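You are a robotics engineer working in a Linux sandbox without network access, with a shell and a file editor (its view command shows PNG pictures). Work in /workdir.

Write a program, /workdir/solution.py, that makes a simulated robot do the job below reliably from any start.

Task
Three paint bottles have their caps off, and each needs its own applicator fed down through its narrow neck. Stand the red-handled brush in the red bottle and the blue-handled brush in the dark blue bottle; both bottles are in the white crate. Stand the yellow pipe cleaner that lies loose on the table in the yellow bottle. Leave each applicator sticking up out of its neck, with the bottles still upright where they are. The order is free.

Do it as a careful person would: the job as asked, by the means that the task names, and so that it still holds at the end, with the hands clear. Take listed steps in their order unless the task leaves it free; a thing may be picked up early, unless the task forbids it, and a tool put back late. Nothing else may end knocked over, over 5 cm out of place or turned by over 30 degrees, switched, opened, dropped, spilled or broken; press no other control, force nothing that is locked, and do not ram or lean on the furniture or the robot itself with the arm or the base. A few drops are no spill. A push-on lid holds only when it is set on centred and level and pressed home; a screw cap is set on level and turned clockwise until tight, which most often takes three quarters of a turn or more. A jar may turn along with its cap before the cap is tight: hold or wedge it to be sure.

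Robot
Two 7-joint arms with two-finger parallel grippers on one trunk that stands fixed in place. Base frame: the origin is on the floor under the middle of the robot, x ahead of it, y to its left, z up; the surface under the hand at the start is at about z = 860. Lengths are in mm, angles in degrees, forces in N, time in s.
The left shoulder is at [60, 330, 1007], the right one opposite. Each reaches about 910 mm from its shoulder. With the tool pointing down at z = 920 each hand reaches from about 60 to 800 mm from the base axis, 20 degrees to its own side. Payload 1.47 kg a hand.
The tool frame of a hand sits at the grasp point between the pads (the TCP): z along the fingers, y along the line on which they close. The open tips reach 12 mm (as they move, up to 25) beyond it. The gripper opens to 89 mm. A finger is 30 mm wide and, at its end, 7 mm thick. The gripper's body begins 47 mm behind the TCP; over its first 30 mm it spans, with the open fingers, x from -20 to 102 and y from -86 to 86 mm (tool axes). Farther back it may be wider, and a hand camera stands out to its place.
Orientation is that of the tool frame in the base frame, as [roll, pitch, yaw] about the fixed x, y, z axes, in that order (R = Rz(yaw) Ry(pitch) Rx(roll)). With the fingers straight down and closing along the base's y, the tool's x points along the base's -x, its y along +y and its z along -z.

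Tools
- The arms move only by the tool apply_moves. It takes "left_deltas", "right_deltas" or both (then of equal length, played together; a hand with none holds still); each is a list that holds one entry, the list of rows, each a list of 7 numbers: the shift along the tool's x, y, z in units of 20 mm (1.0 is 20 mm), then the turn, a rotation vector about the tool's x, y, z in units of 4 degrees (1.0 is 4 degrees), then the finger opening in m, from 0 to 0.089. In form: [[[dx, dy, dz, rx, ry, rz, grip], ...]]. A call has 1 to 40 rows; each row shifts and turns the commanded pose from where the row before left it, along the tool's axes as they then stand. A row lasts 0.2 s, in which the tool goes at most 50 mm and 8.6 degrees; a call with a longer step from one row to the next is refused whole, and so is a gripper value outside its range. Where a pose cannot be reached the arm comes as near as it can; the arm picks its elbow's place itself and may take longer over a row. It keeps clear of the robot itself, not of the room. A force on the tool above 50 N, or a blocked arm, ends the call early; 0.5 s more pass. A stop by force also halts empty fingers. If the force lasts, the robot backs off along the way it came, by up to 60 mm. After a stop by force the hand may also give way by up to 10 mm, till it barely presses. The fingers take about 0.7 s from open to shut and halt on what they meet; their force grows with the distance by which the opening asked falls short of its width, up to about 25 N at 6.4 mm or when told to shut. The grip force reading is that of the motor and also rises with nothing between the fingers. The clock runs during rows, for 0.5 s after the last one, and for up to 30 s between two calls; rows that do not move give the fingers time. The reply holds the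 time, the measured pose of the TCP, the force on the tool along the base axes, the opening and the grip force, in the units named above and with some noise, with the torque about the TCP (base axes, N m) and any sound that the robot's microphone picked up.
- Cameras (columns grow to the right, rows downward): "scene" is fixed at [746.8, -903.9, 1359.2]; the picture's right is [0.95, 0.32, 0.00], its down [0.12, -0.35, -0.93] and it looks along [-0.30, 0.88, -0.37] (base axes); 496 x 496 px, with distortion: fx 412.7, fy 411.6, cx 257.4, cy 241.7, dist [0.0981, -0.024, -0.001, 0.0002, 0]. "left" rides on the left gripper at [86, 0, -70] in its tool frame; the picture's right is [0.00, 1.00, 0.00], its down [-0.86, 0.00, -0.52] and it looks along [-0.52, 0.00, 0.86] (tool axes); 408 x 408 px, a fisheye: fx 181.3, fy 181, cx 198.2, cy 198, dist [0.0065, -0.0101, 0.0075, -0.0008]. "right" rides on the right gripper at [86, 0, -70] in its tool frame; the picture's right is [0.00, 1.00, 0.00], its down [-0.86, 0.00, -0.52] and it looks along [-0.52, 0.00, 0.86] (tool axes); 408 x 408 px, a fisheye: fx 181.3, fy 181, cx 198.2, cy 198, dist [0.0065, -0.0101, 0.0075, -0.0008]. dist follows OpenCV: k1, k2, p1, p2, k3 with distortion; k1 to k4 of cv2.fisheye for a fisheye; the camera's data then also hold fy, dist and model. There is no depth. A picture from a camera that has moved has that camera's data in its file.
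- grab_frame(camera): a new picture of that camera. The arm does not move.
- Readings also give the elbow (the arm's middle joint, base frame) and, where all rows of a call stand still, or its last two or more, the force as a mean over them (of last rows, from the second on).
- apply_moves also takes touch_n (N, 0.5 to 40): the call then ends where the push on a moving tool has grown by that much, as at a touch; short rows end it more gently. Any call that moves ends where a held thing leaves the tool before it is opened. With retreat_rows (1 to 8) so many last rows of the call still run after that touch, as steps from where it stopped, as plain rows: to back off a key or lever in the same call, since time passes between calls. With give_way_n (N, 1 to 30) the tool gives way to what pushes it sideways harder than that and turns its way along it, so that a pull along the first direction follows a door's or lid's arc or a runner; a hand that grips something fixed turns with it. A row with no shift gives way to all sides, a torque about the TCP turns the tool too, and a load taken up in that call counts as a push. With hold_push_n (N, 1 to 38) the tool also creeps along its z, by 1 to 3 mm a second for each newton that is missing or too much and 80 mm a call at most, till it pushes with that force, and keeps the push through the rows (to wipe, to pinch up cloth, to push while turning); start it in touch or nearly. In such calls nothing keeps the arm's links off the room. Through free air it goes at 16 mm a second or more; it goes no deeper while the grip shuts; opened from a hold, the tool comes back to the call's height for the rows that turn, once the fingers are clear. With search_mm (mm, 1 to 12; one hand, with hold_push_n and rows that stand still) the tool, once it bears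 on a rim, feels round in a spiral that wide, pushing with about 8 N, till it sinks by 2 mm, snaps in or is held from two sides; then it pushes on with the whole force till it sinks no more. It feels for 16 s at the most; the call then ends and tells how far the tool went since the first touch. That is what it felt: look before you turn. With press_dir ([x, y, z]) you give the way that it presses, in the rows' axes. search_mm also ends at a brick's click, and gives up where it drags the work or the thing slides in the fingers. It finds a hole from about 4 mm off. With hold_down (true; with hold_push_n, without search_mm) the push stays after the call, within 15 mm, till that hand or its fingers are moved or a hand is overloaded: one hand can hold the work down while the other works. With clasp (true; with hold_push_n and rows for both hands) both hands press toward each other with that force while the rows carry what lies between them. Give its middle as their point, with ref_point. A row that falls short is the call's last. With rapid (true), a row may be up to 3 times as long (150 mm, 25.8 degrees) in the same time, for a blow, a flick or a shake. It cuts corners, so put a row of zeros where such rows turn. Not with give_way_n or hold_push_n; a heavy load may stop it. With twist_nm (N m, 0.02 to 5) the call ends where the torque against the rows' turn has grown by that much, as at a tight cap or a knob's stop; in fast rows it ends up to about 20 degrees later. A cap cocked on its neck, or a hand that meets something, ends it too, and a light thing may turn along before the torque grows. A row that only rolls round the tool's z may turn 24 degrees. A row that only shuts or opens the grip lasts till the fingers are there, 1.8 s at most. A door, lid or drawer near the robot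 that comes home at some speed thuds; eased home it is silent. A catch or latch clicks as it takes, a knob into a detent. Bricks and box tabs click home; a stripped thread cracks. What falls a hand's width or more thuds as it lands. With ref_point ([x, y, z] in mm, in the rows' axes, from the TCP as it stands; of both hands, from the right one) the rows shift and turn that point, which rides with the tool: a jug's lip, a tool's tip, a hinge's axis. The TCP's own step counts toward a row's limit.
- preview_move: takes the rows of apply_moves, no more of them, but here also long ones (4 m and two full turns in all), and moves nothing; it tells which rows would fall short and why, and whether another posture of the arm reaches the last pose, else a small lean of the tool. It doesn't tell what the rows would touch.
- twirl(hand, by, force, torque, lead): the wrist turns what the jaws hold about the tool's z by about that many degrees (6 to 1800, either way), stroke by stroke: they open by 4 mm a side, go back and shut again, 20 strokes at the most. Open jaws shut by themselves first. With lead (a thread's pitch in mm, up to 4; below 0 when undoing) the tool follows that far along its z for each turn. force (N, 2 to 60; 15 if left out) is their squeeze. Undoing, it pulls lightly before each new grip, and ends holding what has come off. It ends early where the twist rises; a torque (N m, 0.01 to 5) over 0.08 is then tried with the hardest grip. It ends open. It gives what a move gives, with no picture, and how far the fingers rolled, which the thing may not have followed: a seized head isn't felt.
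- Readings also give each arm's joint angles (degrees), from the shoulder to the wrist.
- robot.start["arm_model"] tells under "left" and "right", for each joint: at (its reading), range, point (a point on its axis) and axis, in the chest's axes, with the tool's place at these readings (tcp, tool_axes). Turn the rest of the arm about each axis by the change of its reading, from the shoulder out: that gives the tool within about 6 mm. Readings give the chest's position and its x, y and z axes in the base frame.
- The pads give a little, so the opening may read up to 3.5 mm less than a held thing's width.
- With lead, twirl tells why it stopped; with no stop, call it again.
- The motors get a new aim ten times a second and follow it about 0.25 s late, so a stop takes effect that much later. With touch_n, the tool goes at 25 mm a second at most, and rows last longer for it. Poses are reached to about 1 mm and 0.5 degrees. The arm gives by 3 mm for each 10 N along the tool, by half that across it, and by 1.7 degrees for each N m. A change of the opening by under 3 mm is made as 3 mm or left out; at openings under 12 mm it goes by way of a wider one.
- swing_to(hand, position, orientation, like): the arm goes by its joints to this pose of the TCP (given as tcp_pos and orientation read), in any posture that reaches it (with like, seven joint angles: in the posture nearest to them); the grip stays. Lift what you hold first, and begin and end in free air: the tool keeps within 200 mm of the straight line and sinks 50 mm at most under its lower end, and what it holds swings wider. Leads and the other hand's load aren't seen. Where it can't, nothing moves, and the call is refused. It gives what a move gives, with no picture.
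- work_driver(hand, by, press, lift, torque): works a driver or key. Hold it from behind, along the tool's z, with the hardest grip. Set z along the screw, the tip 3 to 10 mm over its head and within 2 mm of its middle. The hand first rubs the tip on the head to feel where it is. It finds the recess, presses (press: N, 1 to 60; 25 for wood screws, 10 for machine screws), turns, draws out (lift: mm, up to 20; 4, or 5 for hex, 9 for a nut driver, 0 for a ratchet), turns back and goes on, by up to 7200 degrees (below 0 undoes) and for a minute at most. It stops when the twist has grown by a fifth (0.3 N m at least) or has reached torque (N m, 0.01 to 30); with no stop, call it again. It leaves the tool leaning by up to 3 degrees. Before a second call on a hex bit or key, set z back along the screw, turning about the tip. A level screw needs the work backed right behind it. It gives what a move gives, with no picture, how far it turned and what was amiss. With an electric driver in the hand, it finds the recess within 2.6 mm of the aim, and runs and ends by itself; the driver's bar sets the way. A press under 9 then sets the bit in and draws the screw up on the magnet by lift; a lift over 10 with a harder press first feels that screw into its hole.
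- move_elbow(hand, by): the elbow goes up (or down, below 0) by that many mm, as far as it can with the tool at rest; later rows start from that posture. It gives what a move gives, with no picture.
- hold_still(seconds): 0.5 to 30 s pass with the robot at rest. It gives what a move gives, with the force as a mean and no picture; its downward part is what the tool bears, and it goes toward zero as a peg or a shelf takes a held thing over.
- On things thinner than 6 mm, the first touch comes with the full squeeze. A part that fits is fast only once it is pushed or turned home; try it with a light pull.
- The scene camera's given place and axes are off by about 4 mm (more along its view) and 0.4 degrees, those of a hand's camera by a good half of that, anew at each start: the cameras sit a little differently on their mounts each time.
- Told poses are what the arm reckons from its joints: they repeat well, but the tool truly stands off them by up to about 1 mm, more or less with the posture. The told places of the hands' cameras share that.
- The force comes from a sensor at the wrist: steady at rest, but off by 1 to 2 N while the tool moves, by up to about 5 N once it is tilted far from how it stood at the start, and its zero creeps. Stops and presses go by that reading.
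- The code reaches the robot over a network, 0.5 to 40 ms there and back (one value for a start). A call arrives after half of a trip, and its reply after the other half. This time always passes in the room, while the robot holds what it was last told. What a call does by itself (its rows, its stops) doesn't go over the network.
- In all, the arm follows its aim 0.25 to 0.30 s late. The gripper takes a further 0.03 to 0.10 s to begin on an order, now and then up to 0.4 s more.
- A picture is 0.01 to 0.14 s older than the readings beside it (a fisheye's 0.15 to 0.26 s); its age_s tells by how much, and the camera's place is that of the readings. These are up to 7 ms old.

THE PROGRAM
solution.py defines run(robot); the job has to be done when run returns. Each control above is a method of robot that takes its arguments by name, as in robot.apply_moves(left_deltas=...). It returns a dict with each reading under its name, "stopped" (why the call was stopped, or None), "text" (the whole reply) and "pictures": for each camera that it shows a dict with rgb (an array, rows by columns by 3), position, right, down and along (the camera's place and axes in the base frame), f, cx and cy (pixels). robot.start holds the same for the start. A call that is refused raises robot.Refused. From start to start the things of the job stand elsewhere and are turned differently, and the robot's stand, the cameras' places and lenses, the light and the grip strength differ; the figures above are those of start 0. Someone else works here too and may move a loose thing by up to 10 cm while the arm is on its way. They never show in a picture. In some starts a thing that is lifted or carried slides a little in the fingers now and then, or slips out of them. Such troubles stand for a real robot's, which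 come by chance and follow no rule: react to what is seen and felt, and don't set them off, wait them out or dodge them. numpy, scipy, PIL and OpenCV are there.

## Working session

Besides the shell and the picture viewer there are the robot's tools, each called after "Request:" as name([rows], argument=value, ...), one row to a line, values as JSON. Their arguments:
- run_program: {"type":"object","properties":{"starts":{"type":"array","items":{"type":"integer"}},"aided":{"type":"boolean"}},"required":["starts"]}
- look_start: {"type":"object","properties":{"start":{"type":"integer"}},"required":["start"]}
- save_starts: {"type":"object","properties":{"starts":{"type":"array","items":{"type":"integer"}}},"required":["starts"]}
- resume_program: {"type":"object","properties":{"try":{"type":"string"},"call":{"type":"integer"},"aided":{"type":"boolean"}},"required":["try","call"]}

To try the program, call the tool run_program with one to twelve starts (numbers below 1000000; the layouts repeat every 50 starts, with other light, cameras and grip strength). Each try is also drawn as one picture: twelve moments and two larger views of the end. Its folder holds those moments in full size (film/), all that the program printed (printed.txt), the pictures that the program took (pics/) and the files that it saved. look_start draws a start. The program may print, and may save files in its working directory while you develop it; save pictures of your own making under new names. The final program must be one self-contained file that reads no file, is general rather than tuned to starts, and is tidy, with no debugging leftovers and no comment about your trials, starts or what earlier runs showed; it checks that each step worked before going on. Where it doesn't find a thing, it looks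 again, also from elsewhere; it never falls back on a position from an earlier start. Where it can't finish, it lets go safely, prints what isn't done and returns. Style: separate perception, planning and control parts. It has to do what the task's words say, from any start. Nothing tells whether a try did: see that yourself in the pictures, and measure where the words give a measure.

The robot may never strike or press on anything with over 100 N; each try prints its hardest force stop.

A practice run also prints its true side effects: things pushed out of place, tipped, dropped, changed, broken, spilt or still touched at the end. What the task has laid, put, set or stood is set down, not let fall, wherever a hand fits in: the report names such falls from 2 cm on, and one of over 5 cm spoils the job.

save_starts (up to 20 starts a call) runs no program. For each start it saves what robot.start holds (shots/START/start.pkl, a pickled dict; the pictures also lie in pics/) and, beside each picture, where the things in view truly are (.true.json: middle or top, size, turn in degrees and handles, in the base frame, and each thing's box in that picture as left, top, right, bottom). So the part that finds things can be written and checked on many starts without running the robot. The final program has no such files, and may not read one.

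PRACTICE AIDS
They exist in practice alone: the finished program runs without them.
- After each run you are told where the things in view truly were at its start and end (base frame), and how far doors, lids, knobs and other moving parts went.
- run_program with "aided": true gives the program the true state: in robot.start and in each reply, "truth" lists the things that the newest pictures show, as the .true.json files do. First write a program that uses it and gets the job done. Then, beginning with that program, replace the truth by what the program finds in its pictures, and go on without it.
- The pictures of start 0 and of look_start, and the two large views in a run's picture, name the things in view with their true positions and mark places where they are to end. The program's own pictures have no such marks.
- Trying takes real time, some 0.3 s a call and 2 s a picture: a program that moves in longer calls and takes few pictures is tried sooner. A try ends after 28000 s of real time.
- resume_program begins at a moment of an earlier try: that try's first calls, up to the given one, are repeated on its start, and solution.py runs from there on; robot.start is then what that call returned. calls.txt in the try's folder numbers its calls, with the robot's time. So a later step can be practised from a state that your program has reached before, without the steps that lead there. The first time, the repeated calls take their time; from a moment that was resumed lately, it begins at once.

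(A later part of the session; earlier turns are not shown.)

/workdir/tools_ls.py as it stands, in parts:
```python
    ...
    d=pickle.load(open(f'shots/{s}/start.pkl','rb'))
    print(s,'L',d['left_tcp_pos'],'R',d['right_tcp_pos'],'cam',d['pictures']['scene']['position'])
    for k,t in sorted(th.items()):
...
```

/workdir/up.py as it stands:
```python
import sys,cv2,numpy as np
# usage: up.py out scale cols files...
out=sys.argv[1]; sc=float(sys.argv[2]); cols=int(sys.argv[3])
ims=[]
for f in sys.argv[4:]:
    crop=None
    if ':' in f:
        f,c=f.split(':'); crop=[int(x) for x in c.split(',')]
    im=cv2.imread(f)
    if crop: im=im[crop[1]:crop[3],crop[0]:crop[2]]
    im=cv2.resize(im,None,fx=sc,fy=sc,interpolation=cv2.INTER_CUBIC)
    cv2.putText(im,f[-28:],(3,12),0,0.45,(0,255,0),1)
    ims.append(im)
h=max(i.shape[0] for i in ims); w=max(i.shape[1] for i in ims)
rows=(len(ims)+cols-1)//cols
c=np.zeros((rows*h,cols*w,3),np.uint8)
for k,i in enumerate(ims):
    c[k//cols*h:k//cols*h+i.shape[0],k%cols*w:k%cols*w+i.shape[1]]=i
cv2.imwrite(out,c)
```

View /workdir/v/a.png

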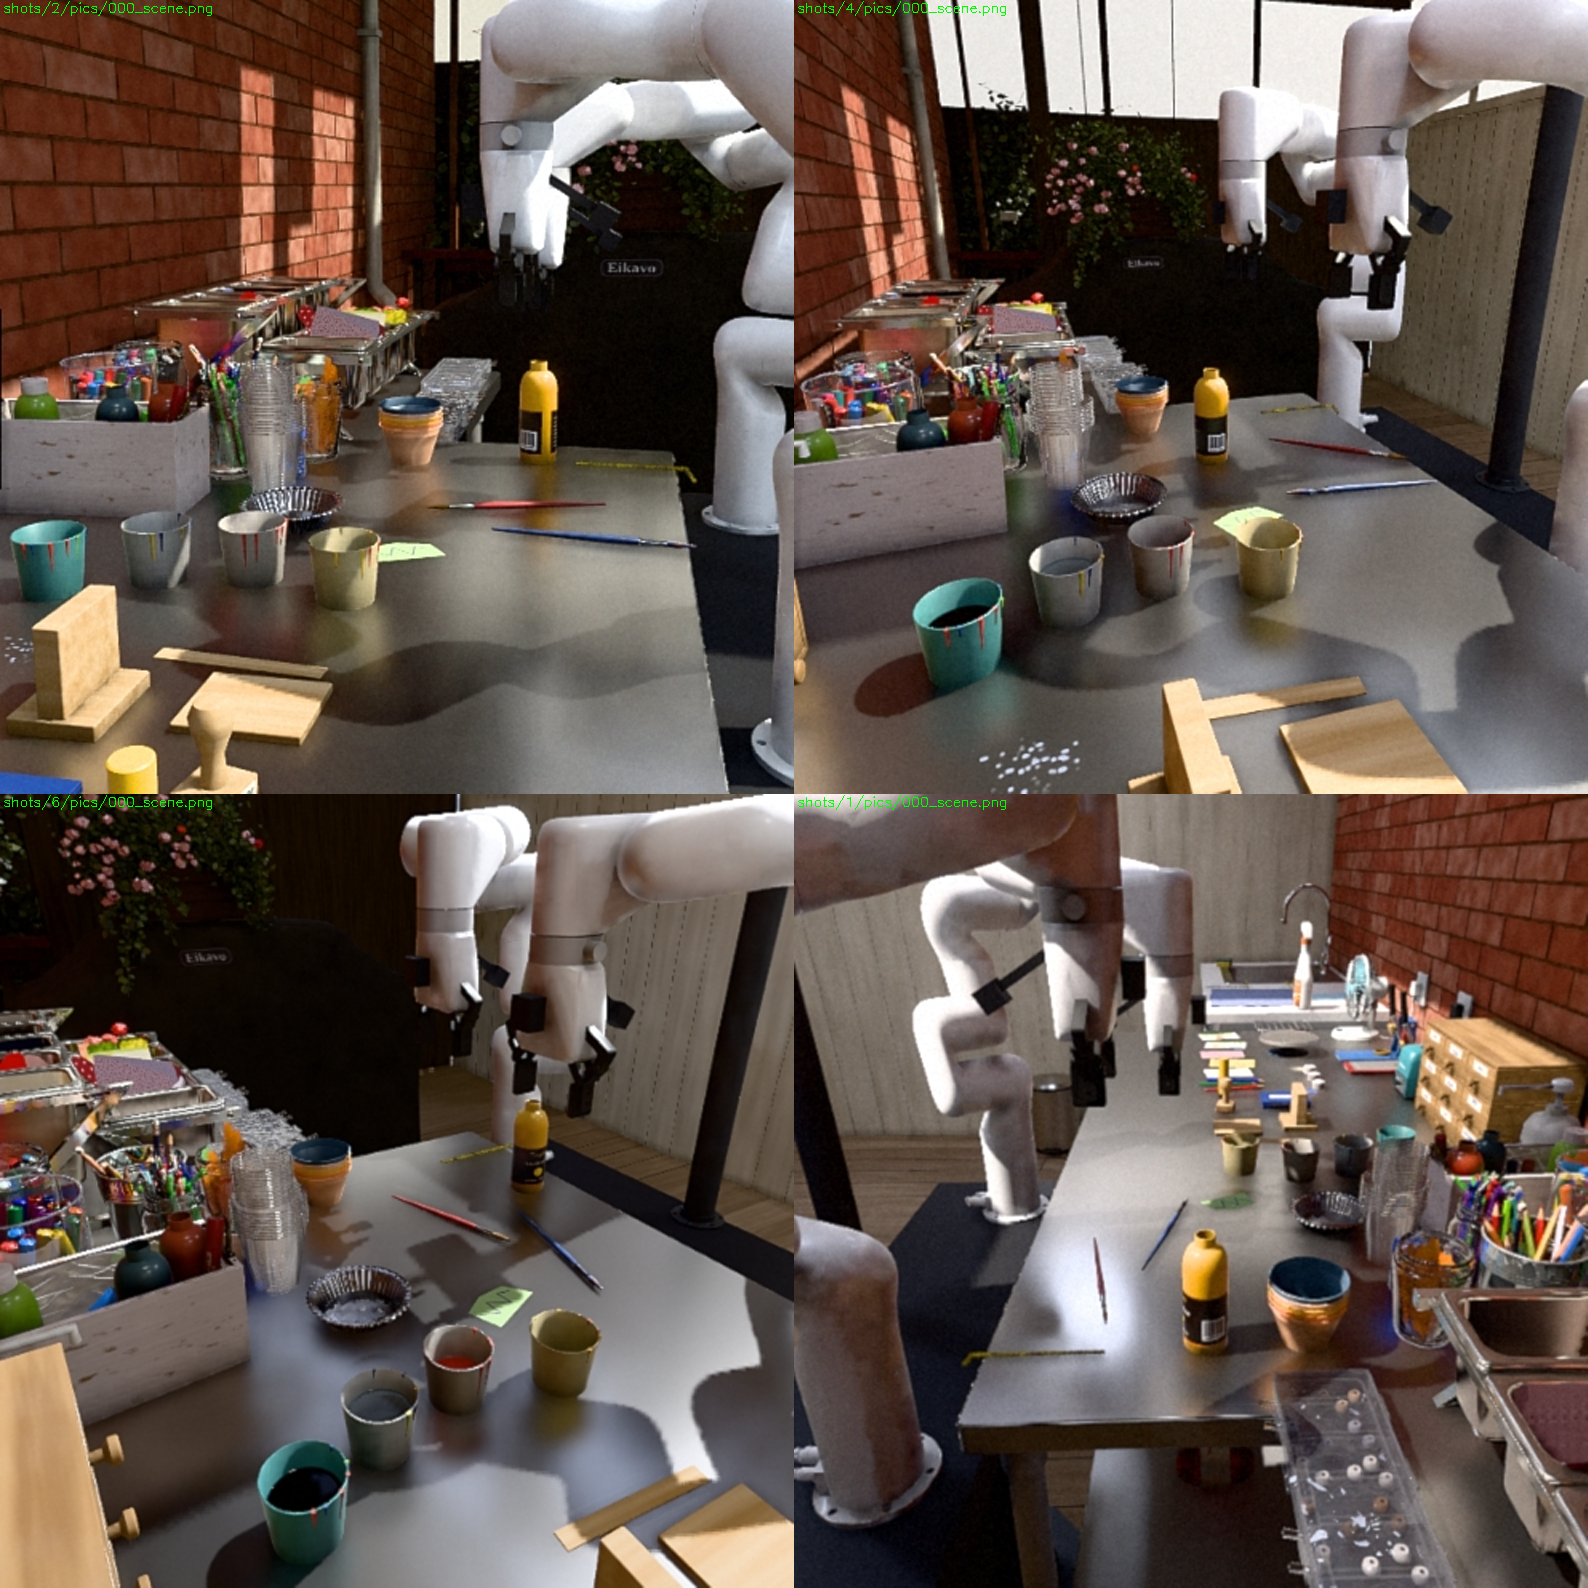

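View /workdir/v/b.png

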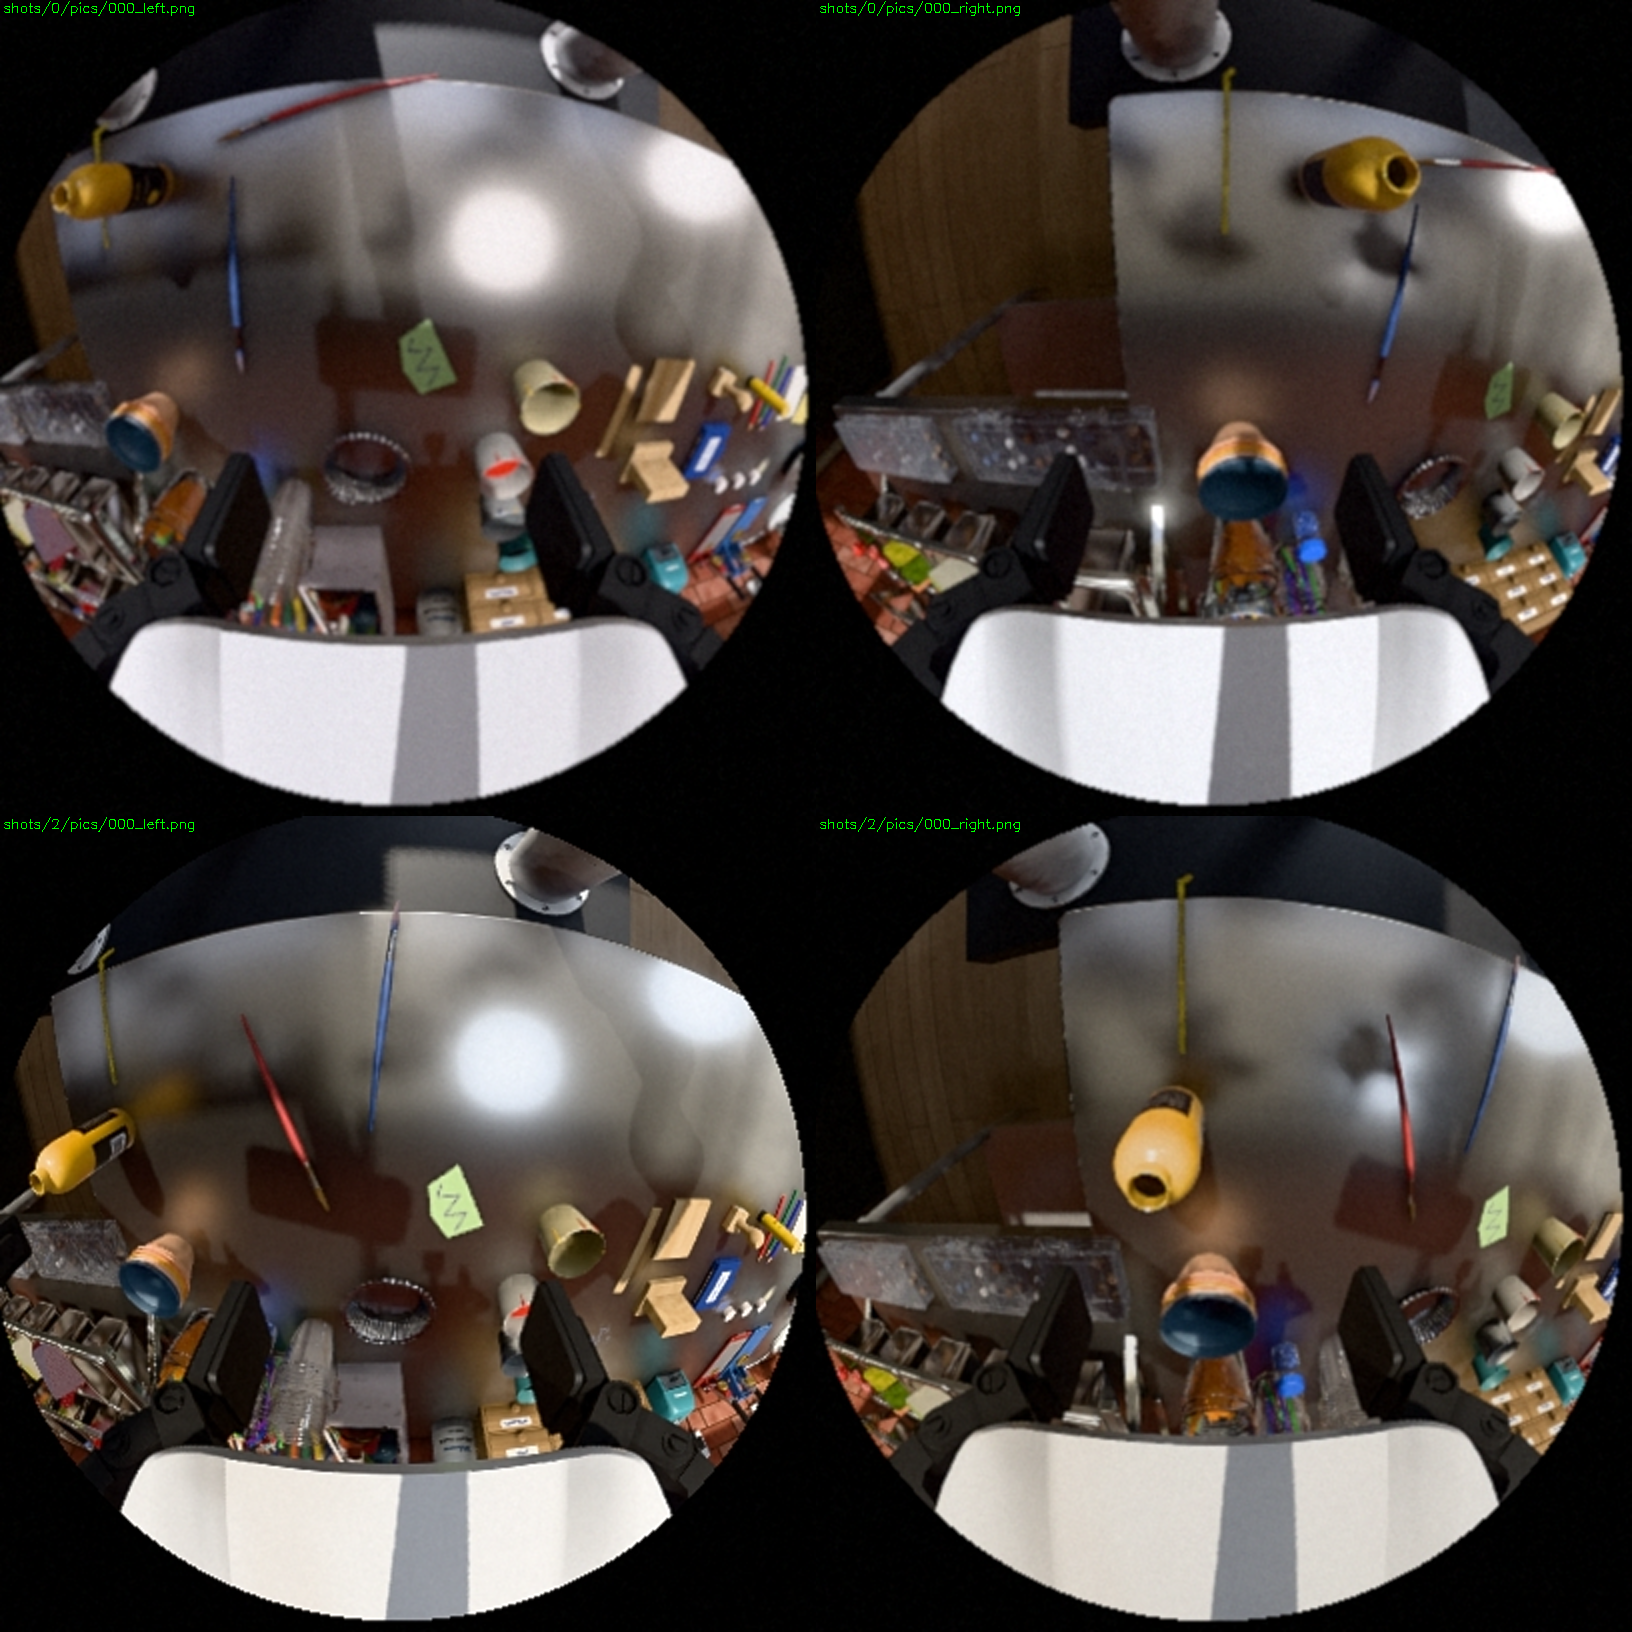

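```bash
cd /workdir; cat > tools_ls2.py <<'E'
import json,glob,sys,pickle,collections
names=collections.defaultdict(list)
for s in range(40):
    th={}
    for c in ('scene','left','right'):
        for t in json.load(open(f'shots/{s}/pics/000_{c}.true.json'))['things']:
            th[(t['name'],tuple(t.get('centre',t.get('top',[]))))]=t
    d=pickle.load(open(f'shots/{s}/start.pkl','rb'))
    g=lambda n:[(tuple(int(x) for x in k[1][:2]),t.get('yaw')) for k,t in sorted(th.items()) if k[0]==n]
    print(s,'br',g('art brush'),'Y',g('paint bottle'),'R',g('paint red'),'P',g('pipe cleaner'),'cam',d['pictures']['scene']['position'].astype(int), d['chest position'])
    for k,t in th.items(): names[k[0]].append((s,t))
for n,l in names.items():
    print(n,len(l),l[0])
E
python3 tools_ls2.py
```

```text
0 br [((194, 8), -77.0), ((372, -96), -5.0)] Y [((251, -184), 172.0)] R [((800, -13), 180.0)] P [((226, -272), 90.0)] cam [ 746 -903 1359] [0.0, -0.0, 1006.9]
1 br [((284, -117), -79.0), ((372, 10), 74.0)] Y [((425, -259), -66.0)] R [((800, -13), 180.0)] P [((226, -272), 90.0)] cam [ 408 -917 1375] [-0.1, 0.1, 1007.2]
2 br [((276, 136), 173.0), ((369, 37), 18.0)] Y [((363, -183), 62.0)] R [((800, 87), 180.0)] P [((226, -172), 90.0)] cam [ 240 1221 1250] [0.2, 0.1, 1006.7]
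3 br [((186, -10), 92.0), ((313, 118), -136.0)] Y [((291, -91), 162.0)] R [((800, 37), 180.0)] P [((226, -222), 90.0)] cam [ 349  853 1412] [0.1, -0.1, 1006.9]
4 br [((260, 33), 139.0), ((289, 174), -4.0)] Y [((463, 13), 98.0)] R [((800, 87), 180.0)] P [((226, -172), 90.0)] cam [ 711  869 1242] [-0.0, 0.0, 1007.1]
5 br [((377, 83), -57.0), ((422, -166), -150.0)] Y [((539, 0), -142.0)] R [((850, -13), 180.0)] P [((276, -272), 90.0)] cam [ 186  750 1190] [0.1, -0.1, 1007.0]
6 br [((330, 97), 78.0), ((411, -49), 108.0)] Y [((242, -73), -151.0)] R [((800, 37), 180.0)] P [((226, -222), 90.0)] cam [ 918  703 1350] [0.1, -0.1, 1007.1]
7 br [((328, -17), -177.0), ((380, 37), 6.0)] Y [((226, -129), -118.0)] R [((800, 37), 180.0)] P [((226, -222), 90.0)] cam [  954 -1142  1495] [0.1, 0.1, 1007.0]
8 br [((275, 129), 1.0), ((387, 29), 18.0)] Y [((423, -155), 10.0)] R [((800, 37), 180.0)] P [((226, -222), 90.0)] cam [ 748 1107 1445] [0.1, 0.0, 1006.9]
9 br [((284, 33), 9.0), ((358, -29), -3.0)] Y [((417, -168), -90.0)] R [((800, 37), 180.0)] P [((226, -222), 90.0)] cam [ 769  779 1181] [0.1, -0.2, 1007.1]
10 br [((330, 121), -133.0), ((374, -48), 10.0)] Y [((194, -27), 83.0)] R [((800, 37), 180.0)] P [((226, -222), 90.0)] cam [ 914 1098 1463] [-0.1, 0.1, 1006.8]
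11 br [((309, 185), -14.0), ((364, 64), 150.0)] Y [((324, -115), -40.0)] R [((800, 87), 180.0)] P [((226, -172), 90.0)] cam [ 158  845 1161] [-0.0, 0.0, 1007.2]
12 br [((298, 93), -18.0), ((452, -25), 172.0)] Y [((412, -211), -22.0)] R [((850, 37), 180.0)] P [((276, -222), 90.0)] cam [ 664  829 1271] [0.0, -0.1, 1007.1]
13 br [((300, 100), 180.0), ((312, 38), 160.0)] Y [((322, -68), -85.0)] R [((800, 37), 180.0)] P [((226, -222), 90.0)] cam [ 556  836 1272] [-0.0, -0.2, 1006.9]
14 br [((231, -25), -70.0), ((405, 11), -172.0)] Y [((394, -211), 46.0)] R [((800, 87), 180.0)] P [((226, -172), 90.0)] cam [ 801  759 1366] [-0.1, -0.2, 1007.0]
15 br [((370, -29), 176.0), ((425, 36), 174.0)] Y [((353, -166), -144.0)] R [((850, 37), 180.0)] P [((276, -222), 90.0)] cam [ 854 1122 1341] [0.0, 0.2, 1007.0]
16 br [((310, -42), 166.0), ((323, 195), -32.0)] Y [((305, -119), 3.0)] R [((850, 87), 180.0)] P [((276, -172), 90.0)] cam [ 167  892 1183] [0.0, -0.0, 1007.1]
17 br [((186, 60), 90.0), ((333, 3), -160.0)] Y [((354, -102), -135.0)] R [((800, 37), 180.0)] P [((226, -222), 90.0)] cam [ 192  892 1163] [-0.2, -0.1, 1006.9]
18 br [((269, -17), 16.0), ((300, 50), 180.0)] Y [((355, -138), -125.0)] R [((800, -13), 180.0)] P [((226, -272), 90.0)] cam [ 357  806 1223] [0.0, 0.0, 1006.9]
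19 br [((234, 114), -40.0), ((252, -74), 146.0)] Y [((448, -243), -17.0)] R [((800, 37), 180.0)] P [((226, -222), 90.0)] cam [ 770 1161 1318] [0.0, 0.0, 1006.9]
20 br [((285, 85), -51.0), ((421, -104), -157.0)] Y [((431, -205), 9.0)] R [((800, -13), 180.0)] P [((226, -272), 90.0)] cam [ 393  830 1194] [-0.1, 0.1, 1006.9]
21 br [((253, 4), -173.0), ((277, -115), 144.0)] Y [((492, -106), -171.0)] R [((800, -13), 180.0)] P [((226, -272), 90.0)] cam [ 413  824 1200] [-0.0, 0.1, 1007.0]
22 br [((247, -84), 40.0), ((353, 91), -10.0)] Y [((426, -236), 22.0)] R [((800, 37), 180.0)] P [((226, -222), 90.0)] cam [ 622  766 1395] [-0.0, 0.0, 1007.0]
23 br [((273, 96), 109.0), ((457, -51), -4.0)] Y [((437, 63), -63.0)] R [((800, 37), 180.0)] P [((226, -222), 90.0)] cam [ 749 -812 1339] [0.2, 0.1, 1007.2]
24 br [((237, 134), -42.0), ((415, -115), 123.0)] Y [((425, -278), -34.0)] R [((800, 37), 180.0)] P [((226, -222), 90.0)] cam [ 646  793 1381] [0.1, -0.0, 1006.9]
25 br [((324, 97), -128.0), ((443, -38), -178.0)] Y [((419, -123), -64.0)] R [((800, 37), 180.0)] P [((226, -222), 90.0)] cam [ 866  766 1156] [0.0, -0.1, 1007.0]
26 br [((252, -43), 74.0), ((416, -10), -167.0)] Y [((277, -214), 22.0)] R [((800, -13), 180.0)] P [((226, -272), 90.0)] cam [ 872  670 1321] [-0.1, 0.0, 1006.9]
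27 br [((234, -40), -88.0), ((369, 132), -7.0)] Y [((348, -83), 0.0)] R [((800, 87), 180.0)] P [((226, -172), 90.0)] cam [ 673  820 1390] [0.1, 0.0, 1006.9]
28 br [((373, -149), -72.0), ((431, 103), 178.0)] Y [((226, -81), 142.0)] R [((800, 37), 180.0)] P [((226, -222), 90.0)] cam [ 938  690 1248] [-0.1, -0.2, 1006.8]
29 br [((278, -84), -160.0), ((303, 56), -5.0)] Y [((422, -189), -124.0)] R [((800, 37), 180.0)] P [((226, -222), 90.0)] cam [ 105  788 1172] [0.1, 0.0, 1007.0]
30 br [((235, 161), 122.0), ((423, 85), -161.0)] Y [((222, -102), -156.0)] R [((800, 87), 180.0)] P [((226, -172), 90.0)] cam [ 850  849 1220] [-0.0, -0.2, 1007.0]
31 br [((234, -161), -141.0), ((263, 17), -6.0)] Y [((423, -227), -63.0)] R [((800, -13), 180.0)] P [((226, -272), 90.0)] cam [ 803  687 1337] [-0.1, -0.1, 1006.8]
32 br [((321, 35), 180.0), ((421, 119), 12.0)] Y [((475, -64), -66.0)] R [((850, 87), 180.0)] P [((276, -172), 90.0)] cam [1012  708 1285] [-0.0, -0.1, 1007.0]
33 br [((256, -15), -70.0), ((277, 183), -174.0)] Y [((497, 62), 114.0)] R [((800, 87), 180.0)] P [((226, -172), 90.0)] cam [ 816  805 1336] [-0.2, -0.1, 1006.8]
34 br [((291, -9), -176.0), ((359, -77), 164.0)] Y [((487, 52), -45.0)] R [((800, 37), 180.0)] P [((226, -222), 90.0)] cam [ 706  766 1332] [0.1, -0.1, 1007.0]
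35 br [((207, -102), 107.0), ((387, -50), 6.0)] Y [((412, -207), -11.0)] R [((800, -13), 180.0)] P [((226, -272), 90.0)] cam [ 918  654 1298] [0.1, 0.1, 1007.1]
36 br [((245, -12), 97.0), ((452, -157), -104.0)] Y [((376, -154), -94.0)] R [((800, 37), 180.0)] P [((226, -222), 90.0)] cam [ 746  771 1280] [-0.0, -0.1, 1007.0]
37 br [((350, 0), 180.0), ((383, 42), 176.0)] Y [((461, -179), -180.0)] R [((850, 37), 180.0)] P [((276, -222), 90.0)] cam [ 923 1121 1283] [0.1, 0.1, 1007.1]
38 br [((240, -141), -151.0), ((316, 17), 173.0)] Y [((486, 10), 41.0)] R [((800, -13), 180.0)] P [((226, -272), 90.0)] cam [ 725  724 1384] [0.2, 0.0, 1007.1]
39 br [((299, -9), 5.0), ((320, 146), -59.0)] Y [((436, -87), -86.0)] R [((800, 37), 180.0)] P [((226, -222), 90.0)] cam [ 932  688 1354] [-0.1, -0.2, 1007.0]
art brush 80 (0, {'name': 'art brush', 'centre': [194.0, 8.0, 865.0], 'size': [225.0, 9.0, 10.0], 'yaw': -77.0, 'tilt': 0, 'foot_top_z': [860.0, 870.0], 'box': [292, 55, 378, 110]})
paint red 40 (0, {'name': 'paint red', 'top': [800.0, -13.0, 871.0], 'size': [34.0, 34.0], 'yaw': 180.0})
pipe cleaner 40 (0, {'name': 'pipe cleaner', 'centre': [226.0, -272.0, 855.0], 'size': [10.0, 24.0, 167.0], 'yaw': 90.0, 'tilt': 90, 'foot_top_z': [842.0, 867.0], 'box': [202, 34, 213, 118]})
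paint yellow 40 (0, {'name': 'paint yellow', 'top': [251.0, -184.0, 864.0], 'size': [34.0, 34.0], 'yaw': 172.0})
paint bottle 40 (0, {'name': 'paint bottle', 'centre': [251.0, -184.0, 933.0], 'size': [52.0, 52.0, 146.0], 'yaw': 172.0, 'tilt': 0, 'foot_top_z': [860.0, 1006.0], 'box': [237, 61, 308, 112]})
paint bowl 196 (0, {'name': 'paint bowl', 'centre': [543.0, -253.0, 918.0], 'size': [90.0, 90.0, 56.0], 'yaw': 180.0, 'tilt': 0, 'foot_top_z': [890.0, 946.0], 'box': [191, 228, 237, 261]})
left snap tab of the clear bead box 32 (0, {'name': 'left snap tab of the clear bead box', 'centre': [488.0, -413.0, 890.0], 'handles': [[479.0, -413.0, 896.0]], 'moves': 'turns', 'axis': [-0.03, 1.0, 0.0], 'pivot': [492.0, -413.0, 892.0], 'now': -0.0, 'shut_open': [0.0, 60.0], 'box': [129, 204, 147, 212]})
wooden bead 5 (0, {'name': 'wooden bead', 'centre': [523.0, -375.0, 869.0], 'size': [14.0, 14.0, 11.0], 'yaw': 180.0, 'tilt': 0, 'foot_top_z': [864.0, 875.0]})
scribbled scrap 34 (0, {'name': 'scribbled scrap', 'centre': [474.0, 109.0, 860.0], 'size': [83.0, 52.0, 1.0], 'yaw': -152.0, 'tilt': 0, 'foot_top_z': [860.0, 861.0], 'box': [334, 180, 348, 210]})
mixing pot 31 (1, {'name': 'mixing pot', 'centre': [500.0, 245.0, 890.0], 'size': [68.0, 66.0, 60.0], 'yaw': 180.0, 'tilt': 0, 'foot_top_z': [860.0, 920.0], 'box': [336, 200, 361, 228]})
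paint pot 16 (1, {'name': 'paint pot', 'centre': [605.0, 212.0, 890.0], 'size': [68.0, 66.0, 60.0], 'yaw': 180.0, 'tilt': 0, 'foot_top_z': [860.0, 920.0], 'box': [317, 224, 343, 253]})
foil dish 15 (1, {'name': 'foil dish', 'centre': [624.0, 37.0, 872.0], 'size': [124.0, 120.0, 24.0], 'yaw': 180.0, 'tilt': 0, 'foot_top_z': [860.0, 884.0], 'box': [282, 230, 303, 252]})
small plastic cup 8 (1, {'name': 'small plastic cup', 'centre': [690.0, -74.0, 987.0], 'size': [67.0, 67.0, 88.0], 'yaw': 180.0, 'tilt': 0, 'foot_top_z': [943.0, 1031.0], 'box': [244, 273, 272, 308]})
paint blue 36 (2, {'name': 'paint blue', 'top': [848.0, 124.0, 871.0], 'size': [34.0, 34.0], 'yaw': 180.0})
craft feather 17 (2, {'name': 'craft feather', 'centre': [667.0, -160.0, 931.0], 'size': [23.0, 3.0, 132.0], 'yaw': 147.0, 'tilt': 11, 'foot_top_z': [866.0, 996.0]})
clear bead box lid 4 (14, {'name': 'clear bead box lid', 'centre': [545.0, -381.0, 892.0], 'handles': [[490.0, -383.0, 892.0]], 'moves': 'turns', 'axis': [-0.03, 1.0, 0.0], 'pivot': [597.0, -380.0, 891.0], 'now': -0.0, 'shut_open': [0.0, 100.0], 'box': [71, 197, 189, 242]})
clear bead box 3 (14, {'name': 'clear bead box', 'centre': [544.0, -381.0, 875.0], 'size': [103.0, 265.0, 30.0], 'yaw': -179.0, 'tilt': 0, 'foot_top_z': [860.0, 890.0], 'box': [71, 192, 190, 241]})
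wide glass jar 2 (21, {'name': 'wide glass jar', 'centre': [685.0, -243.0, 919.0], 'size': [85.0, 85.0, 118.0], 'yaw': 180.0, 'tilt': 0, 'foot_top_z': [860.0, 978.0], 'box': [175, 258, 216, 306]})
right snap tab of the clear bead box 1 (31, {'name': 'right snap tab of the clear bead box', 'centre': [492.0, -553.0, 890.0], 'handles': [[483.0, -553.0, 896.0]], 'moves': 'turns', 'axis': [-0.03, 1.0, 0.0], 'pivot': [496.0, -553.0, 892.0], 'now': -0.0, 'shut_open': [0.0, 60.0], 'box': [76, 206, 94, 215]})
```

```bash
cd /workdir; python3 up.py v/a.png 5 2 shots/2/pics/000_scene.png:0,190,220,340 shots/4/pics/000_scene.png:0,200,220,370 shots/6/pics/000_scene.png:0,210,220,380 shots/1/pics/000_scene.png:300,150,496,330; python3 up.py v/b.png 0.8 4 shots/{3,5,7,8,9,10,11,12,13,14,15,16}/pics/000_scene.png
```

```text
(no output)
```

View /workdir/v/a.png

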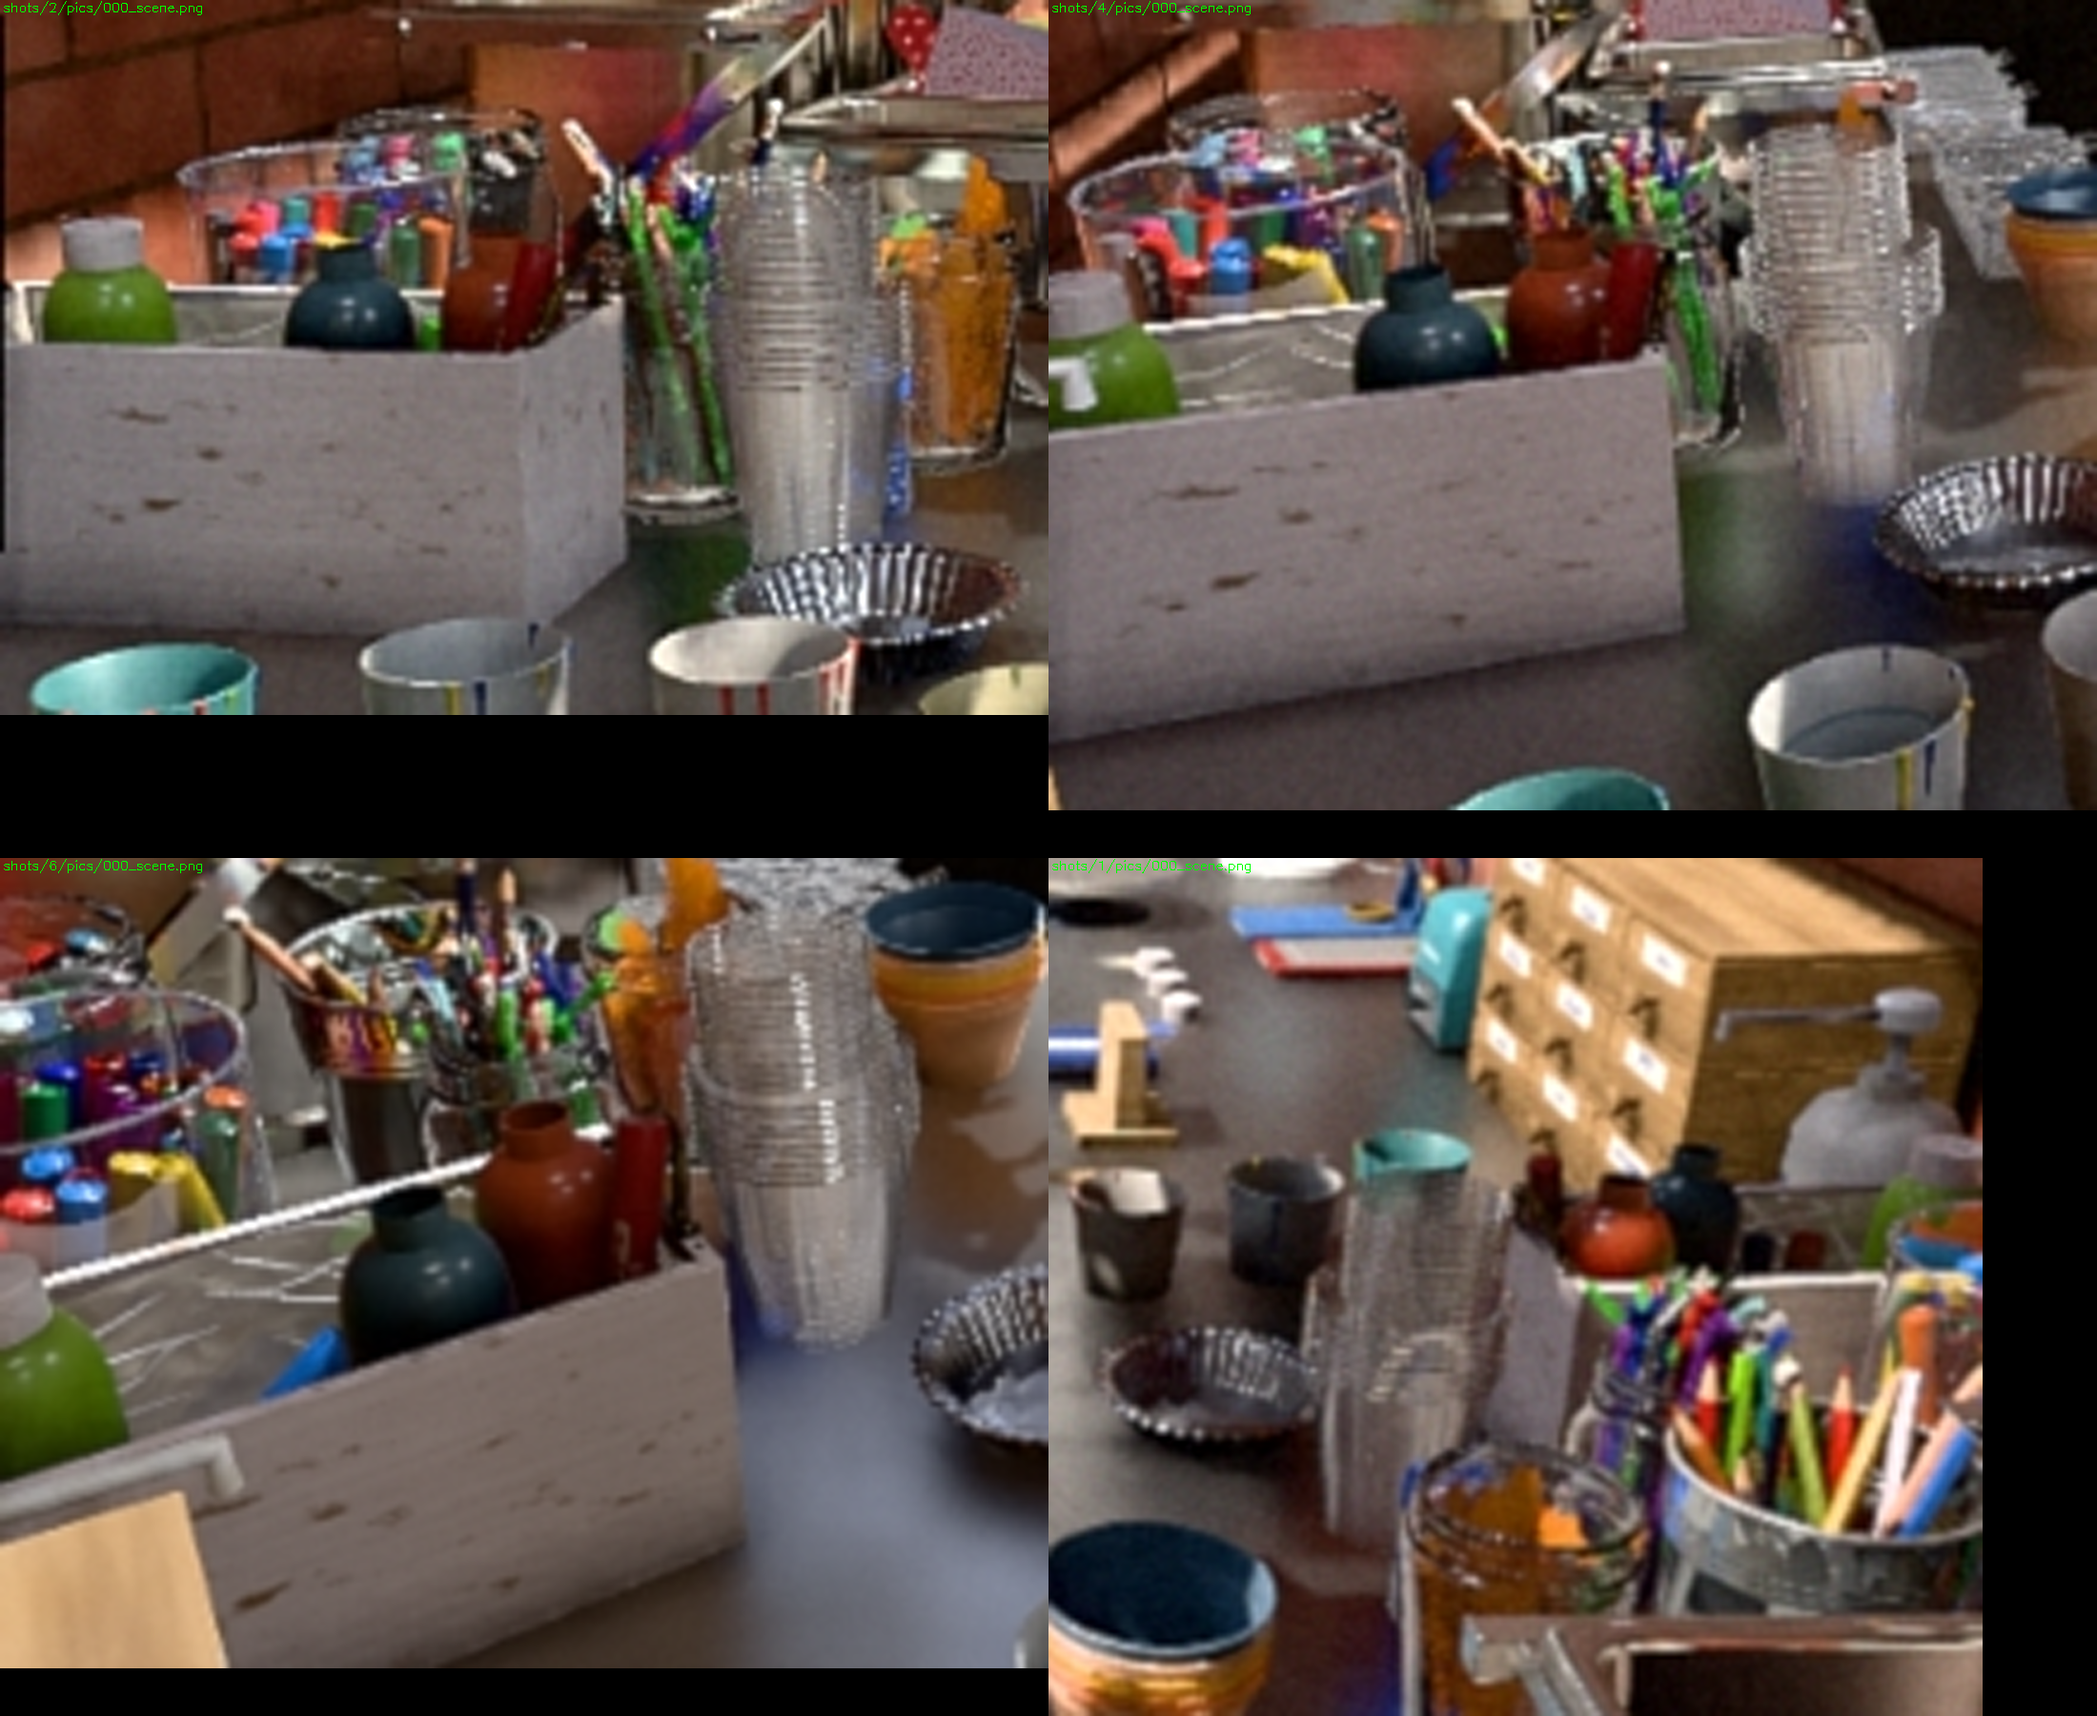

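View /workdir/v/b.png

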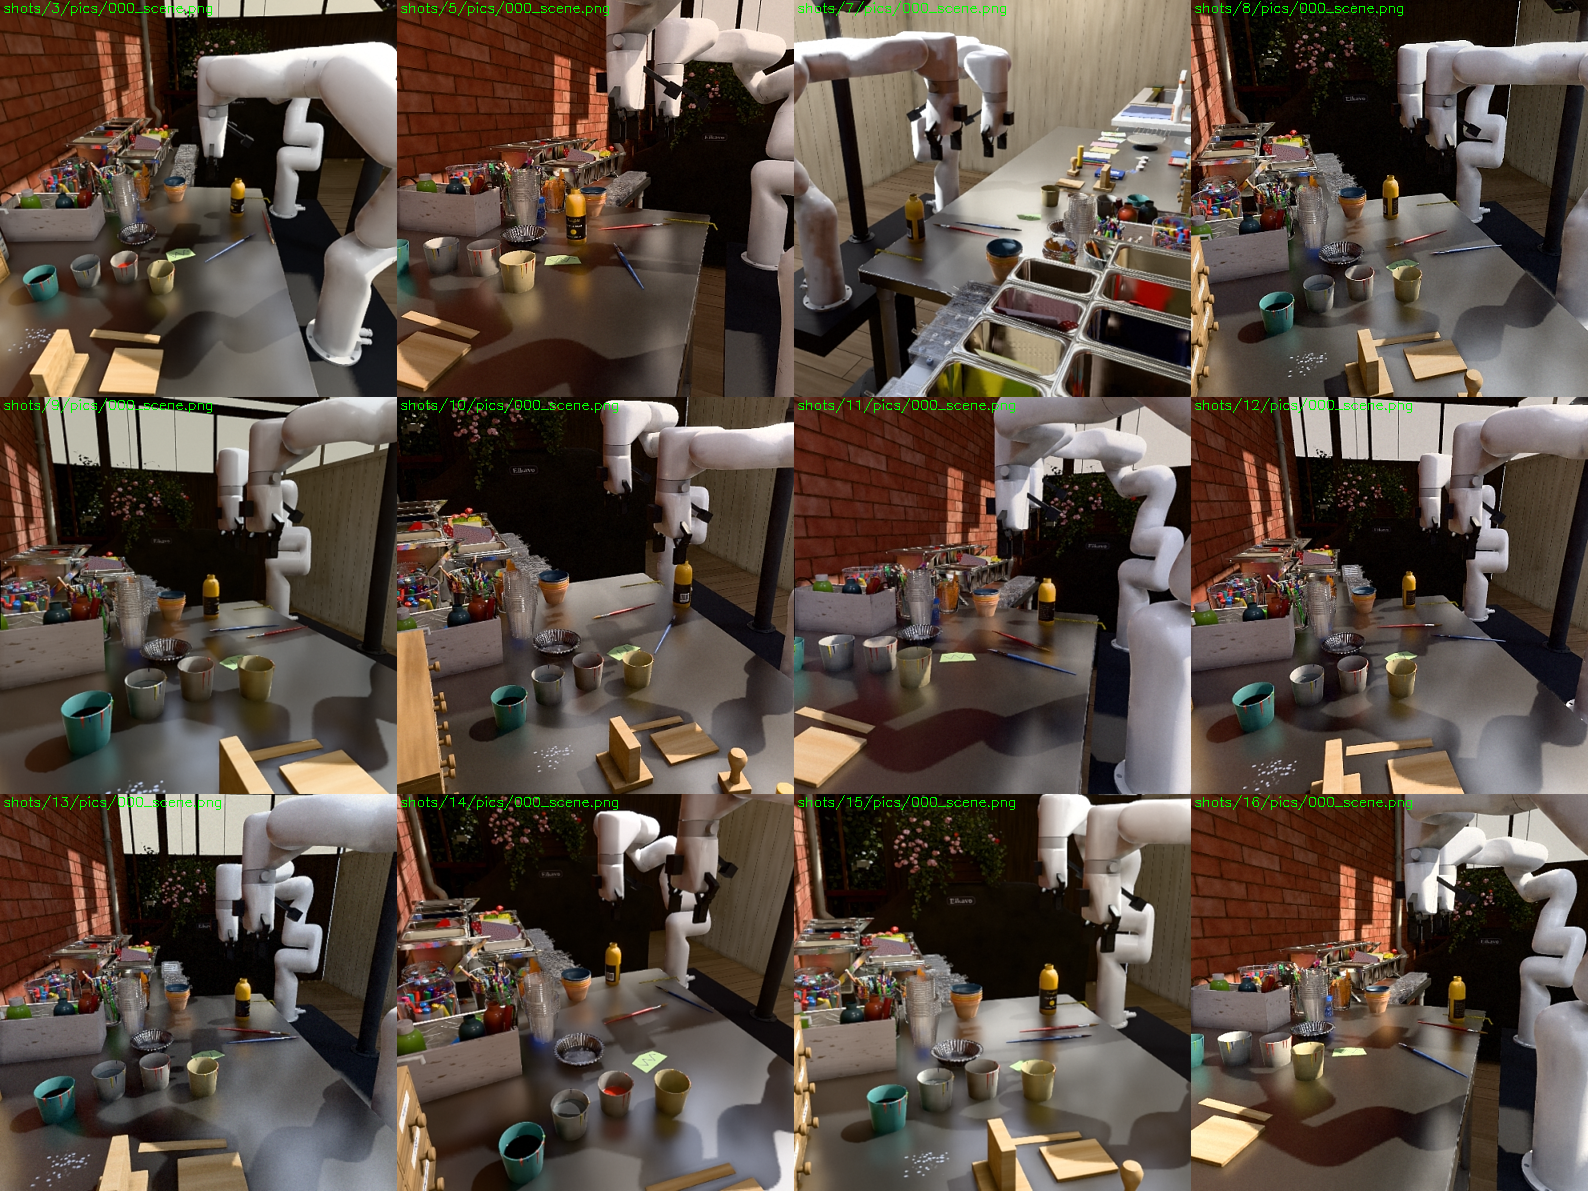

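```bash
cd /workdir; mkdir -p dev; cat > dev/base.py <<'E'
import numpy as np, cv2, pickle
from scipy.spatial.transform import Rotation as Rot
def unit(v):
    v=np.asarray(v,float); return v/np.linalg.norm(v)
def frame(z,xh):
    z=unit(z); x=unit(np.asarray(xh,float)-z*np.dot(xh,z)); return np.column_stack([x,np.cross(z,x),z])
def rpy(R): return Rot.from_matrix(R).as_euler('xyz',degrees=True).tolist()
CAM=np.array([86.,0,-70]); 
class B:
    def __init__(s,robot):
        s.r=robot; s.last=robot.start; s.grip={'left':0.089,'right':0.089}; s.shots=[]
    def pose(s,h):
        return np.array(s.last[h+'_tcp_pos'],float),Rot.from_euler('xyz',s.last[h+'_orientation'],degrees=True).as_matrix()
    def rows(s,h,p1,R1,step=40,turn=8,grip=None):
        p,R=s.pose(h); g=s.grip[h] if grip is None else grip
        rv=Rot.from_matrix(R.T@R1).as_rotvec()
        n=max(1,int(np.ceil(max(np.linalg.norm(p1-p)/step,np.degrees(np.linalg.norm(rv))/turn))))
        d=(np.asarray(p1)-p)/n; out=[]
        for i in range(n):
            out.append(list(R.T@d/20)+list(np.degrees(rv/n)/4)+[g]); R=R@Rot.from_rotvec(rv/n).as_matrix()
        return [[float(x) for x in r] for r in out]
    def move(s,h,p1,R1=None,step=40,turn=8,grip=None,**k):
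        if R1 is None: R1=s.pose(h)[1]
        p1=np.asarray(p1,float)
        rows=s.rows(h,p1,R1,step,turn,grip)
        if grip is not None: s.grip[h]=grip
        for i in range(0,len(rows),40):
            s.last=s.r.apply_moves(**{h+'_deltas':[rows[i:i+40]]},**k)
            if s.last['stopped']: break
        s.rep(h,p1,R1)
    def rep(s,h,p1,R1):
        p,R=s.pose(h)
        print(h,'t',s.last['time'],'to',np.round(p1),'err',np.round(p-p1,1),round(np.degrees(Rot.from_matrix(R.T@R1).magnitude()),1),'q',s.last[h+'_joint angles'],'F',s.last[h+'_ft_force'],'op',s.last[h+'_opening'],s.last['stopped'],list(s.last.get('pictures',{})))
    def swing(s,h,p1,R1,like=None):
        k={} if like is None else {'like':[float(x) for x in like]}
        try: s.last=s.r.swing_to(hand=h,position=[float(x) for x in p1],orientation=rpy(R1),**k)
        except s.r.Refused as e: print('refused',e); return
        s.rep(h,np.asarray(p1),R1)
    def jaws(s,h,g):
        s.grip[h]=g; s.last=s.r.apply_moves(**{h+'_deltas':[[[0,0,0,0,0,0,g]]]}); s.rep(h,*s.pose(h))
    def shot(s,c,tag=''):
        r=s.r.grab_frame(camera=c); p=r['pictures'][c]
        s.shots.append((tag,c,p,{k:v for k,v in s.last.items() if k!='pictures'})); return p
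    def save(s): pickle.dump(s.shots,open('shots.pkl','wb'))
def campose(c,target,up):
    """tool pose whose camera is at c, looks at target, with the picture's up toward `up`"""
    a=unit(np.asarray(target,float)-c); dn=-unit(np.asarray(up,float)-a*np.dot(up,a)); rt=np.cross(dn,a)
    Ct=np.column_stack([[0,1,0],[-0.857,0,-0.515],[-0.515,0,0.857]])
    R=np.column_stack([rt,dn,a])@Ct.T
    R=Rot.from_matrix(R).as_matrix()
    return np.asarray(c,float)-R@CAM,R
E
cat dev/base.py > solution.py; cat >> solution.py <<'E'
def run(robot):
    b=B(robot)
    D=frame([0,0,-1],[-1,0,0])
    r=robot.preview_move(left_deltas=[[[-30,0,0,0,0,0,0.089]]]); print({k:v for k,v in r.items() if k!='pictures'})
    r=robot.preview_move(left_deltas=[[[-1,0,0,0,0,0,0.089]]]); print(r['text'])
    r=robot.grab_frame(camera='left'); print({k:v for k,v in r.items() if k!='pictures'})
    # pipe cleaner close-ups
    b.move('right',[260,-172,1100],D); print(b.last['text'])
    R=frame([0,0,-1],[0,1,0])
    b.swing('right',[230,-230,1100],frame([0,0,-1],[0,-1,0])); 
    b.move('right',[200,-172,950]); b.shot('right','pc1')
    b.move('right',[180,-150,900]); b.shot('right','pc2')
    b.move('right',[230,-230,1100])
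    b.swing('right',[230,-250,1100],frame([0,0,-1],[1,0,0])); 
    b.move('right',[130,-172,960]); b.shot('right','pc3')
    b.move('right',[230,-250,1150])
    # crate close-ups
    p,R=campose(np.array([700,150,1250.]),[820,105,1010],[1,0,0.3]); b.swing('left',p,R); b.shot('left','cr1'); b.shot('scene')
    p,R=campose(np.array([740,130,1190.]),[820,105,1010],[1,0,0.3]); b.move('left',p,R); b.shot('left','cr2')
    p,R=campose(np.array([800,110,1180.]),[850,105,1010],[1,0,0.3]); b.move('left',p,R); b.shot('left','cr3')
    p,R=campose(np.array([720,-90,1190.]),[820,105,1010],[0,0,1]); b.move('left',[600,150,1250],frame([1,-.3,-.36],[0,0,1])); b.swing('right',p,R); b.shot('right','cr4')
    b.shot('scene')
    # gripper from the side
    b.move('left',[600,150,1200],frame([1,0,0],[0,0,1]))
    p,R=campose(np.array([560,-120,1200.]),[540,150,1200],[0,0,1]); b.swing('right',p,R); b.shot('right','g1')
    b.jaws('left',0.0); b.shot('right','g2'); b.shot('left','g3')
    b.move('left',[600,150,1200],frame([1,0,0],[0,-1,0])); b.shot('right','g4'); b.jaws('left',0.03); b.shot('right','g5');b.shot('left','g6'); b.jaws('left',0.089); b.shot('right','g7'); b.shot('scene')
    b.save()
E
```

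```text
(no output)
```

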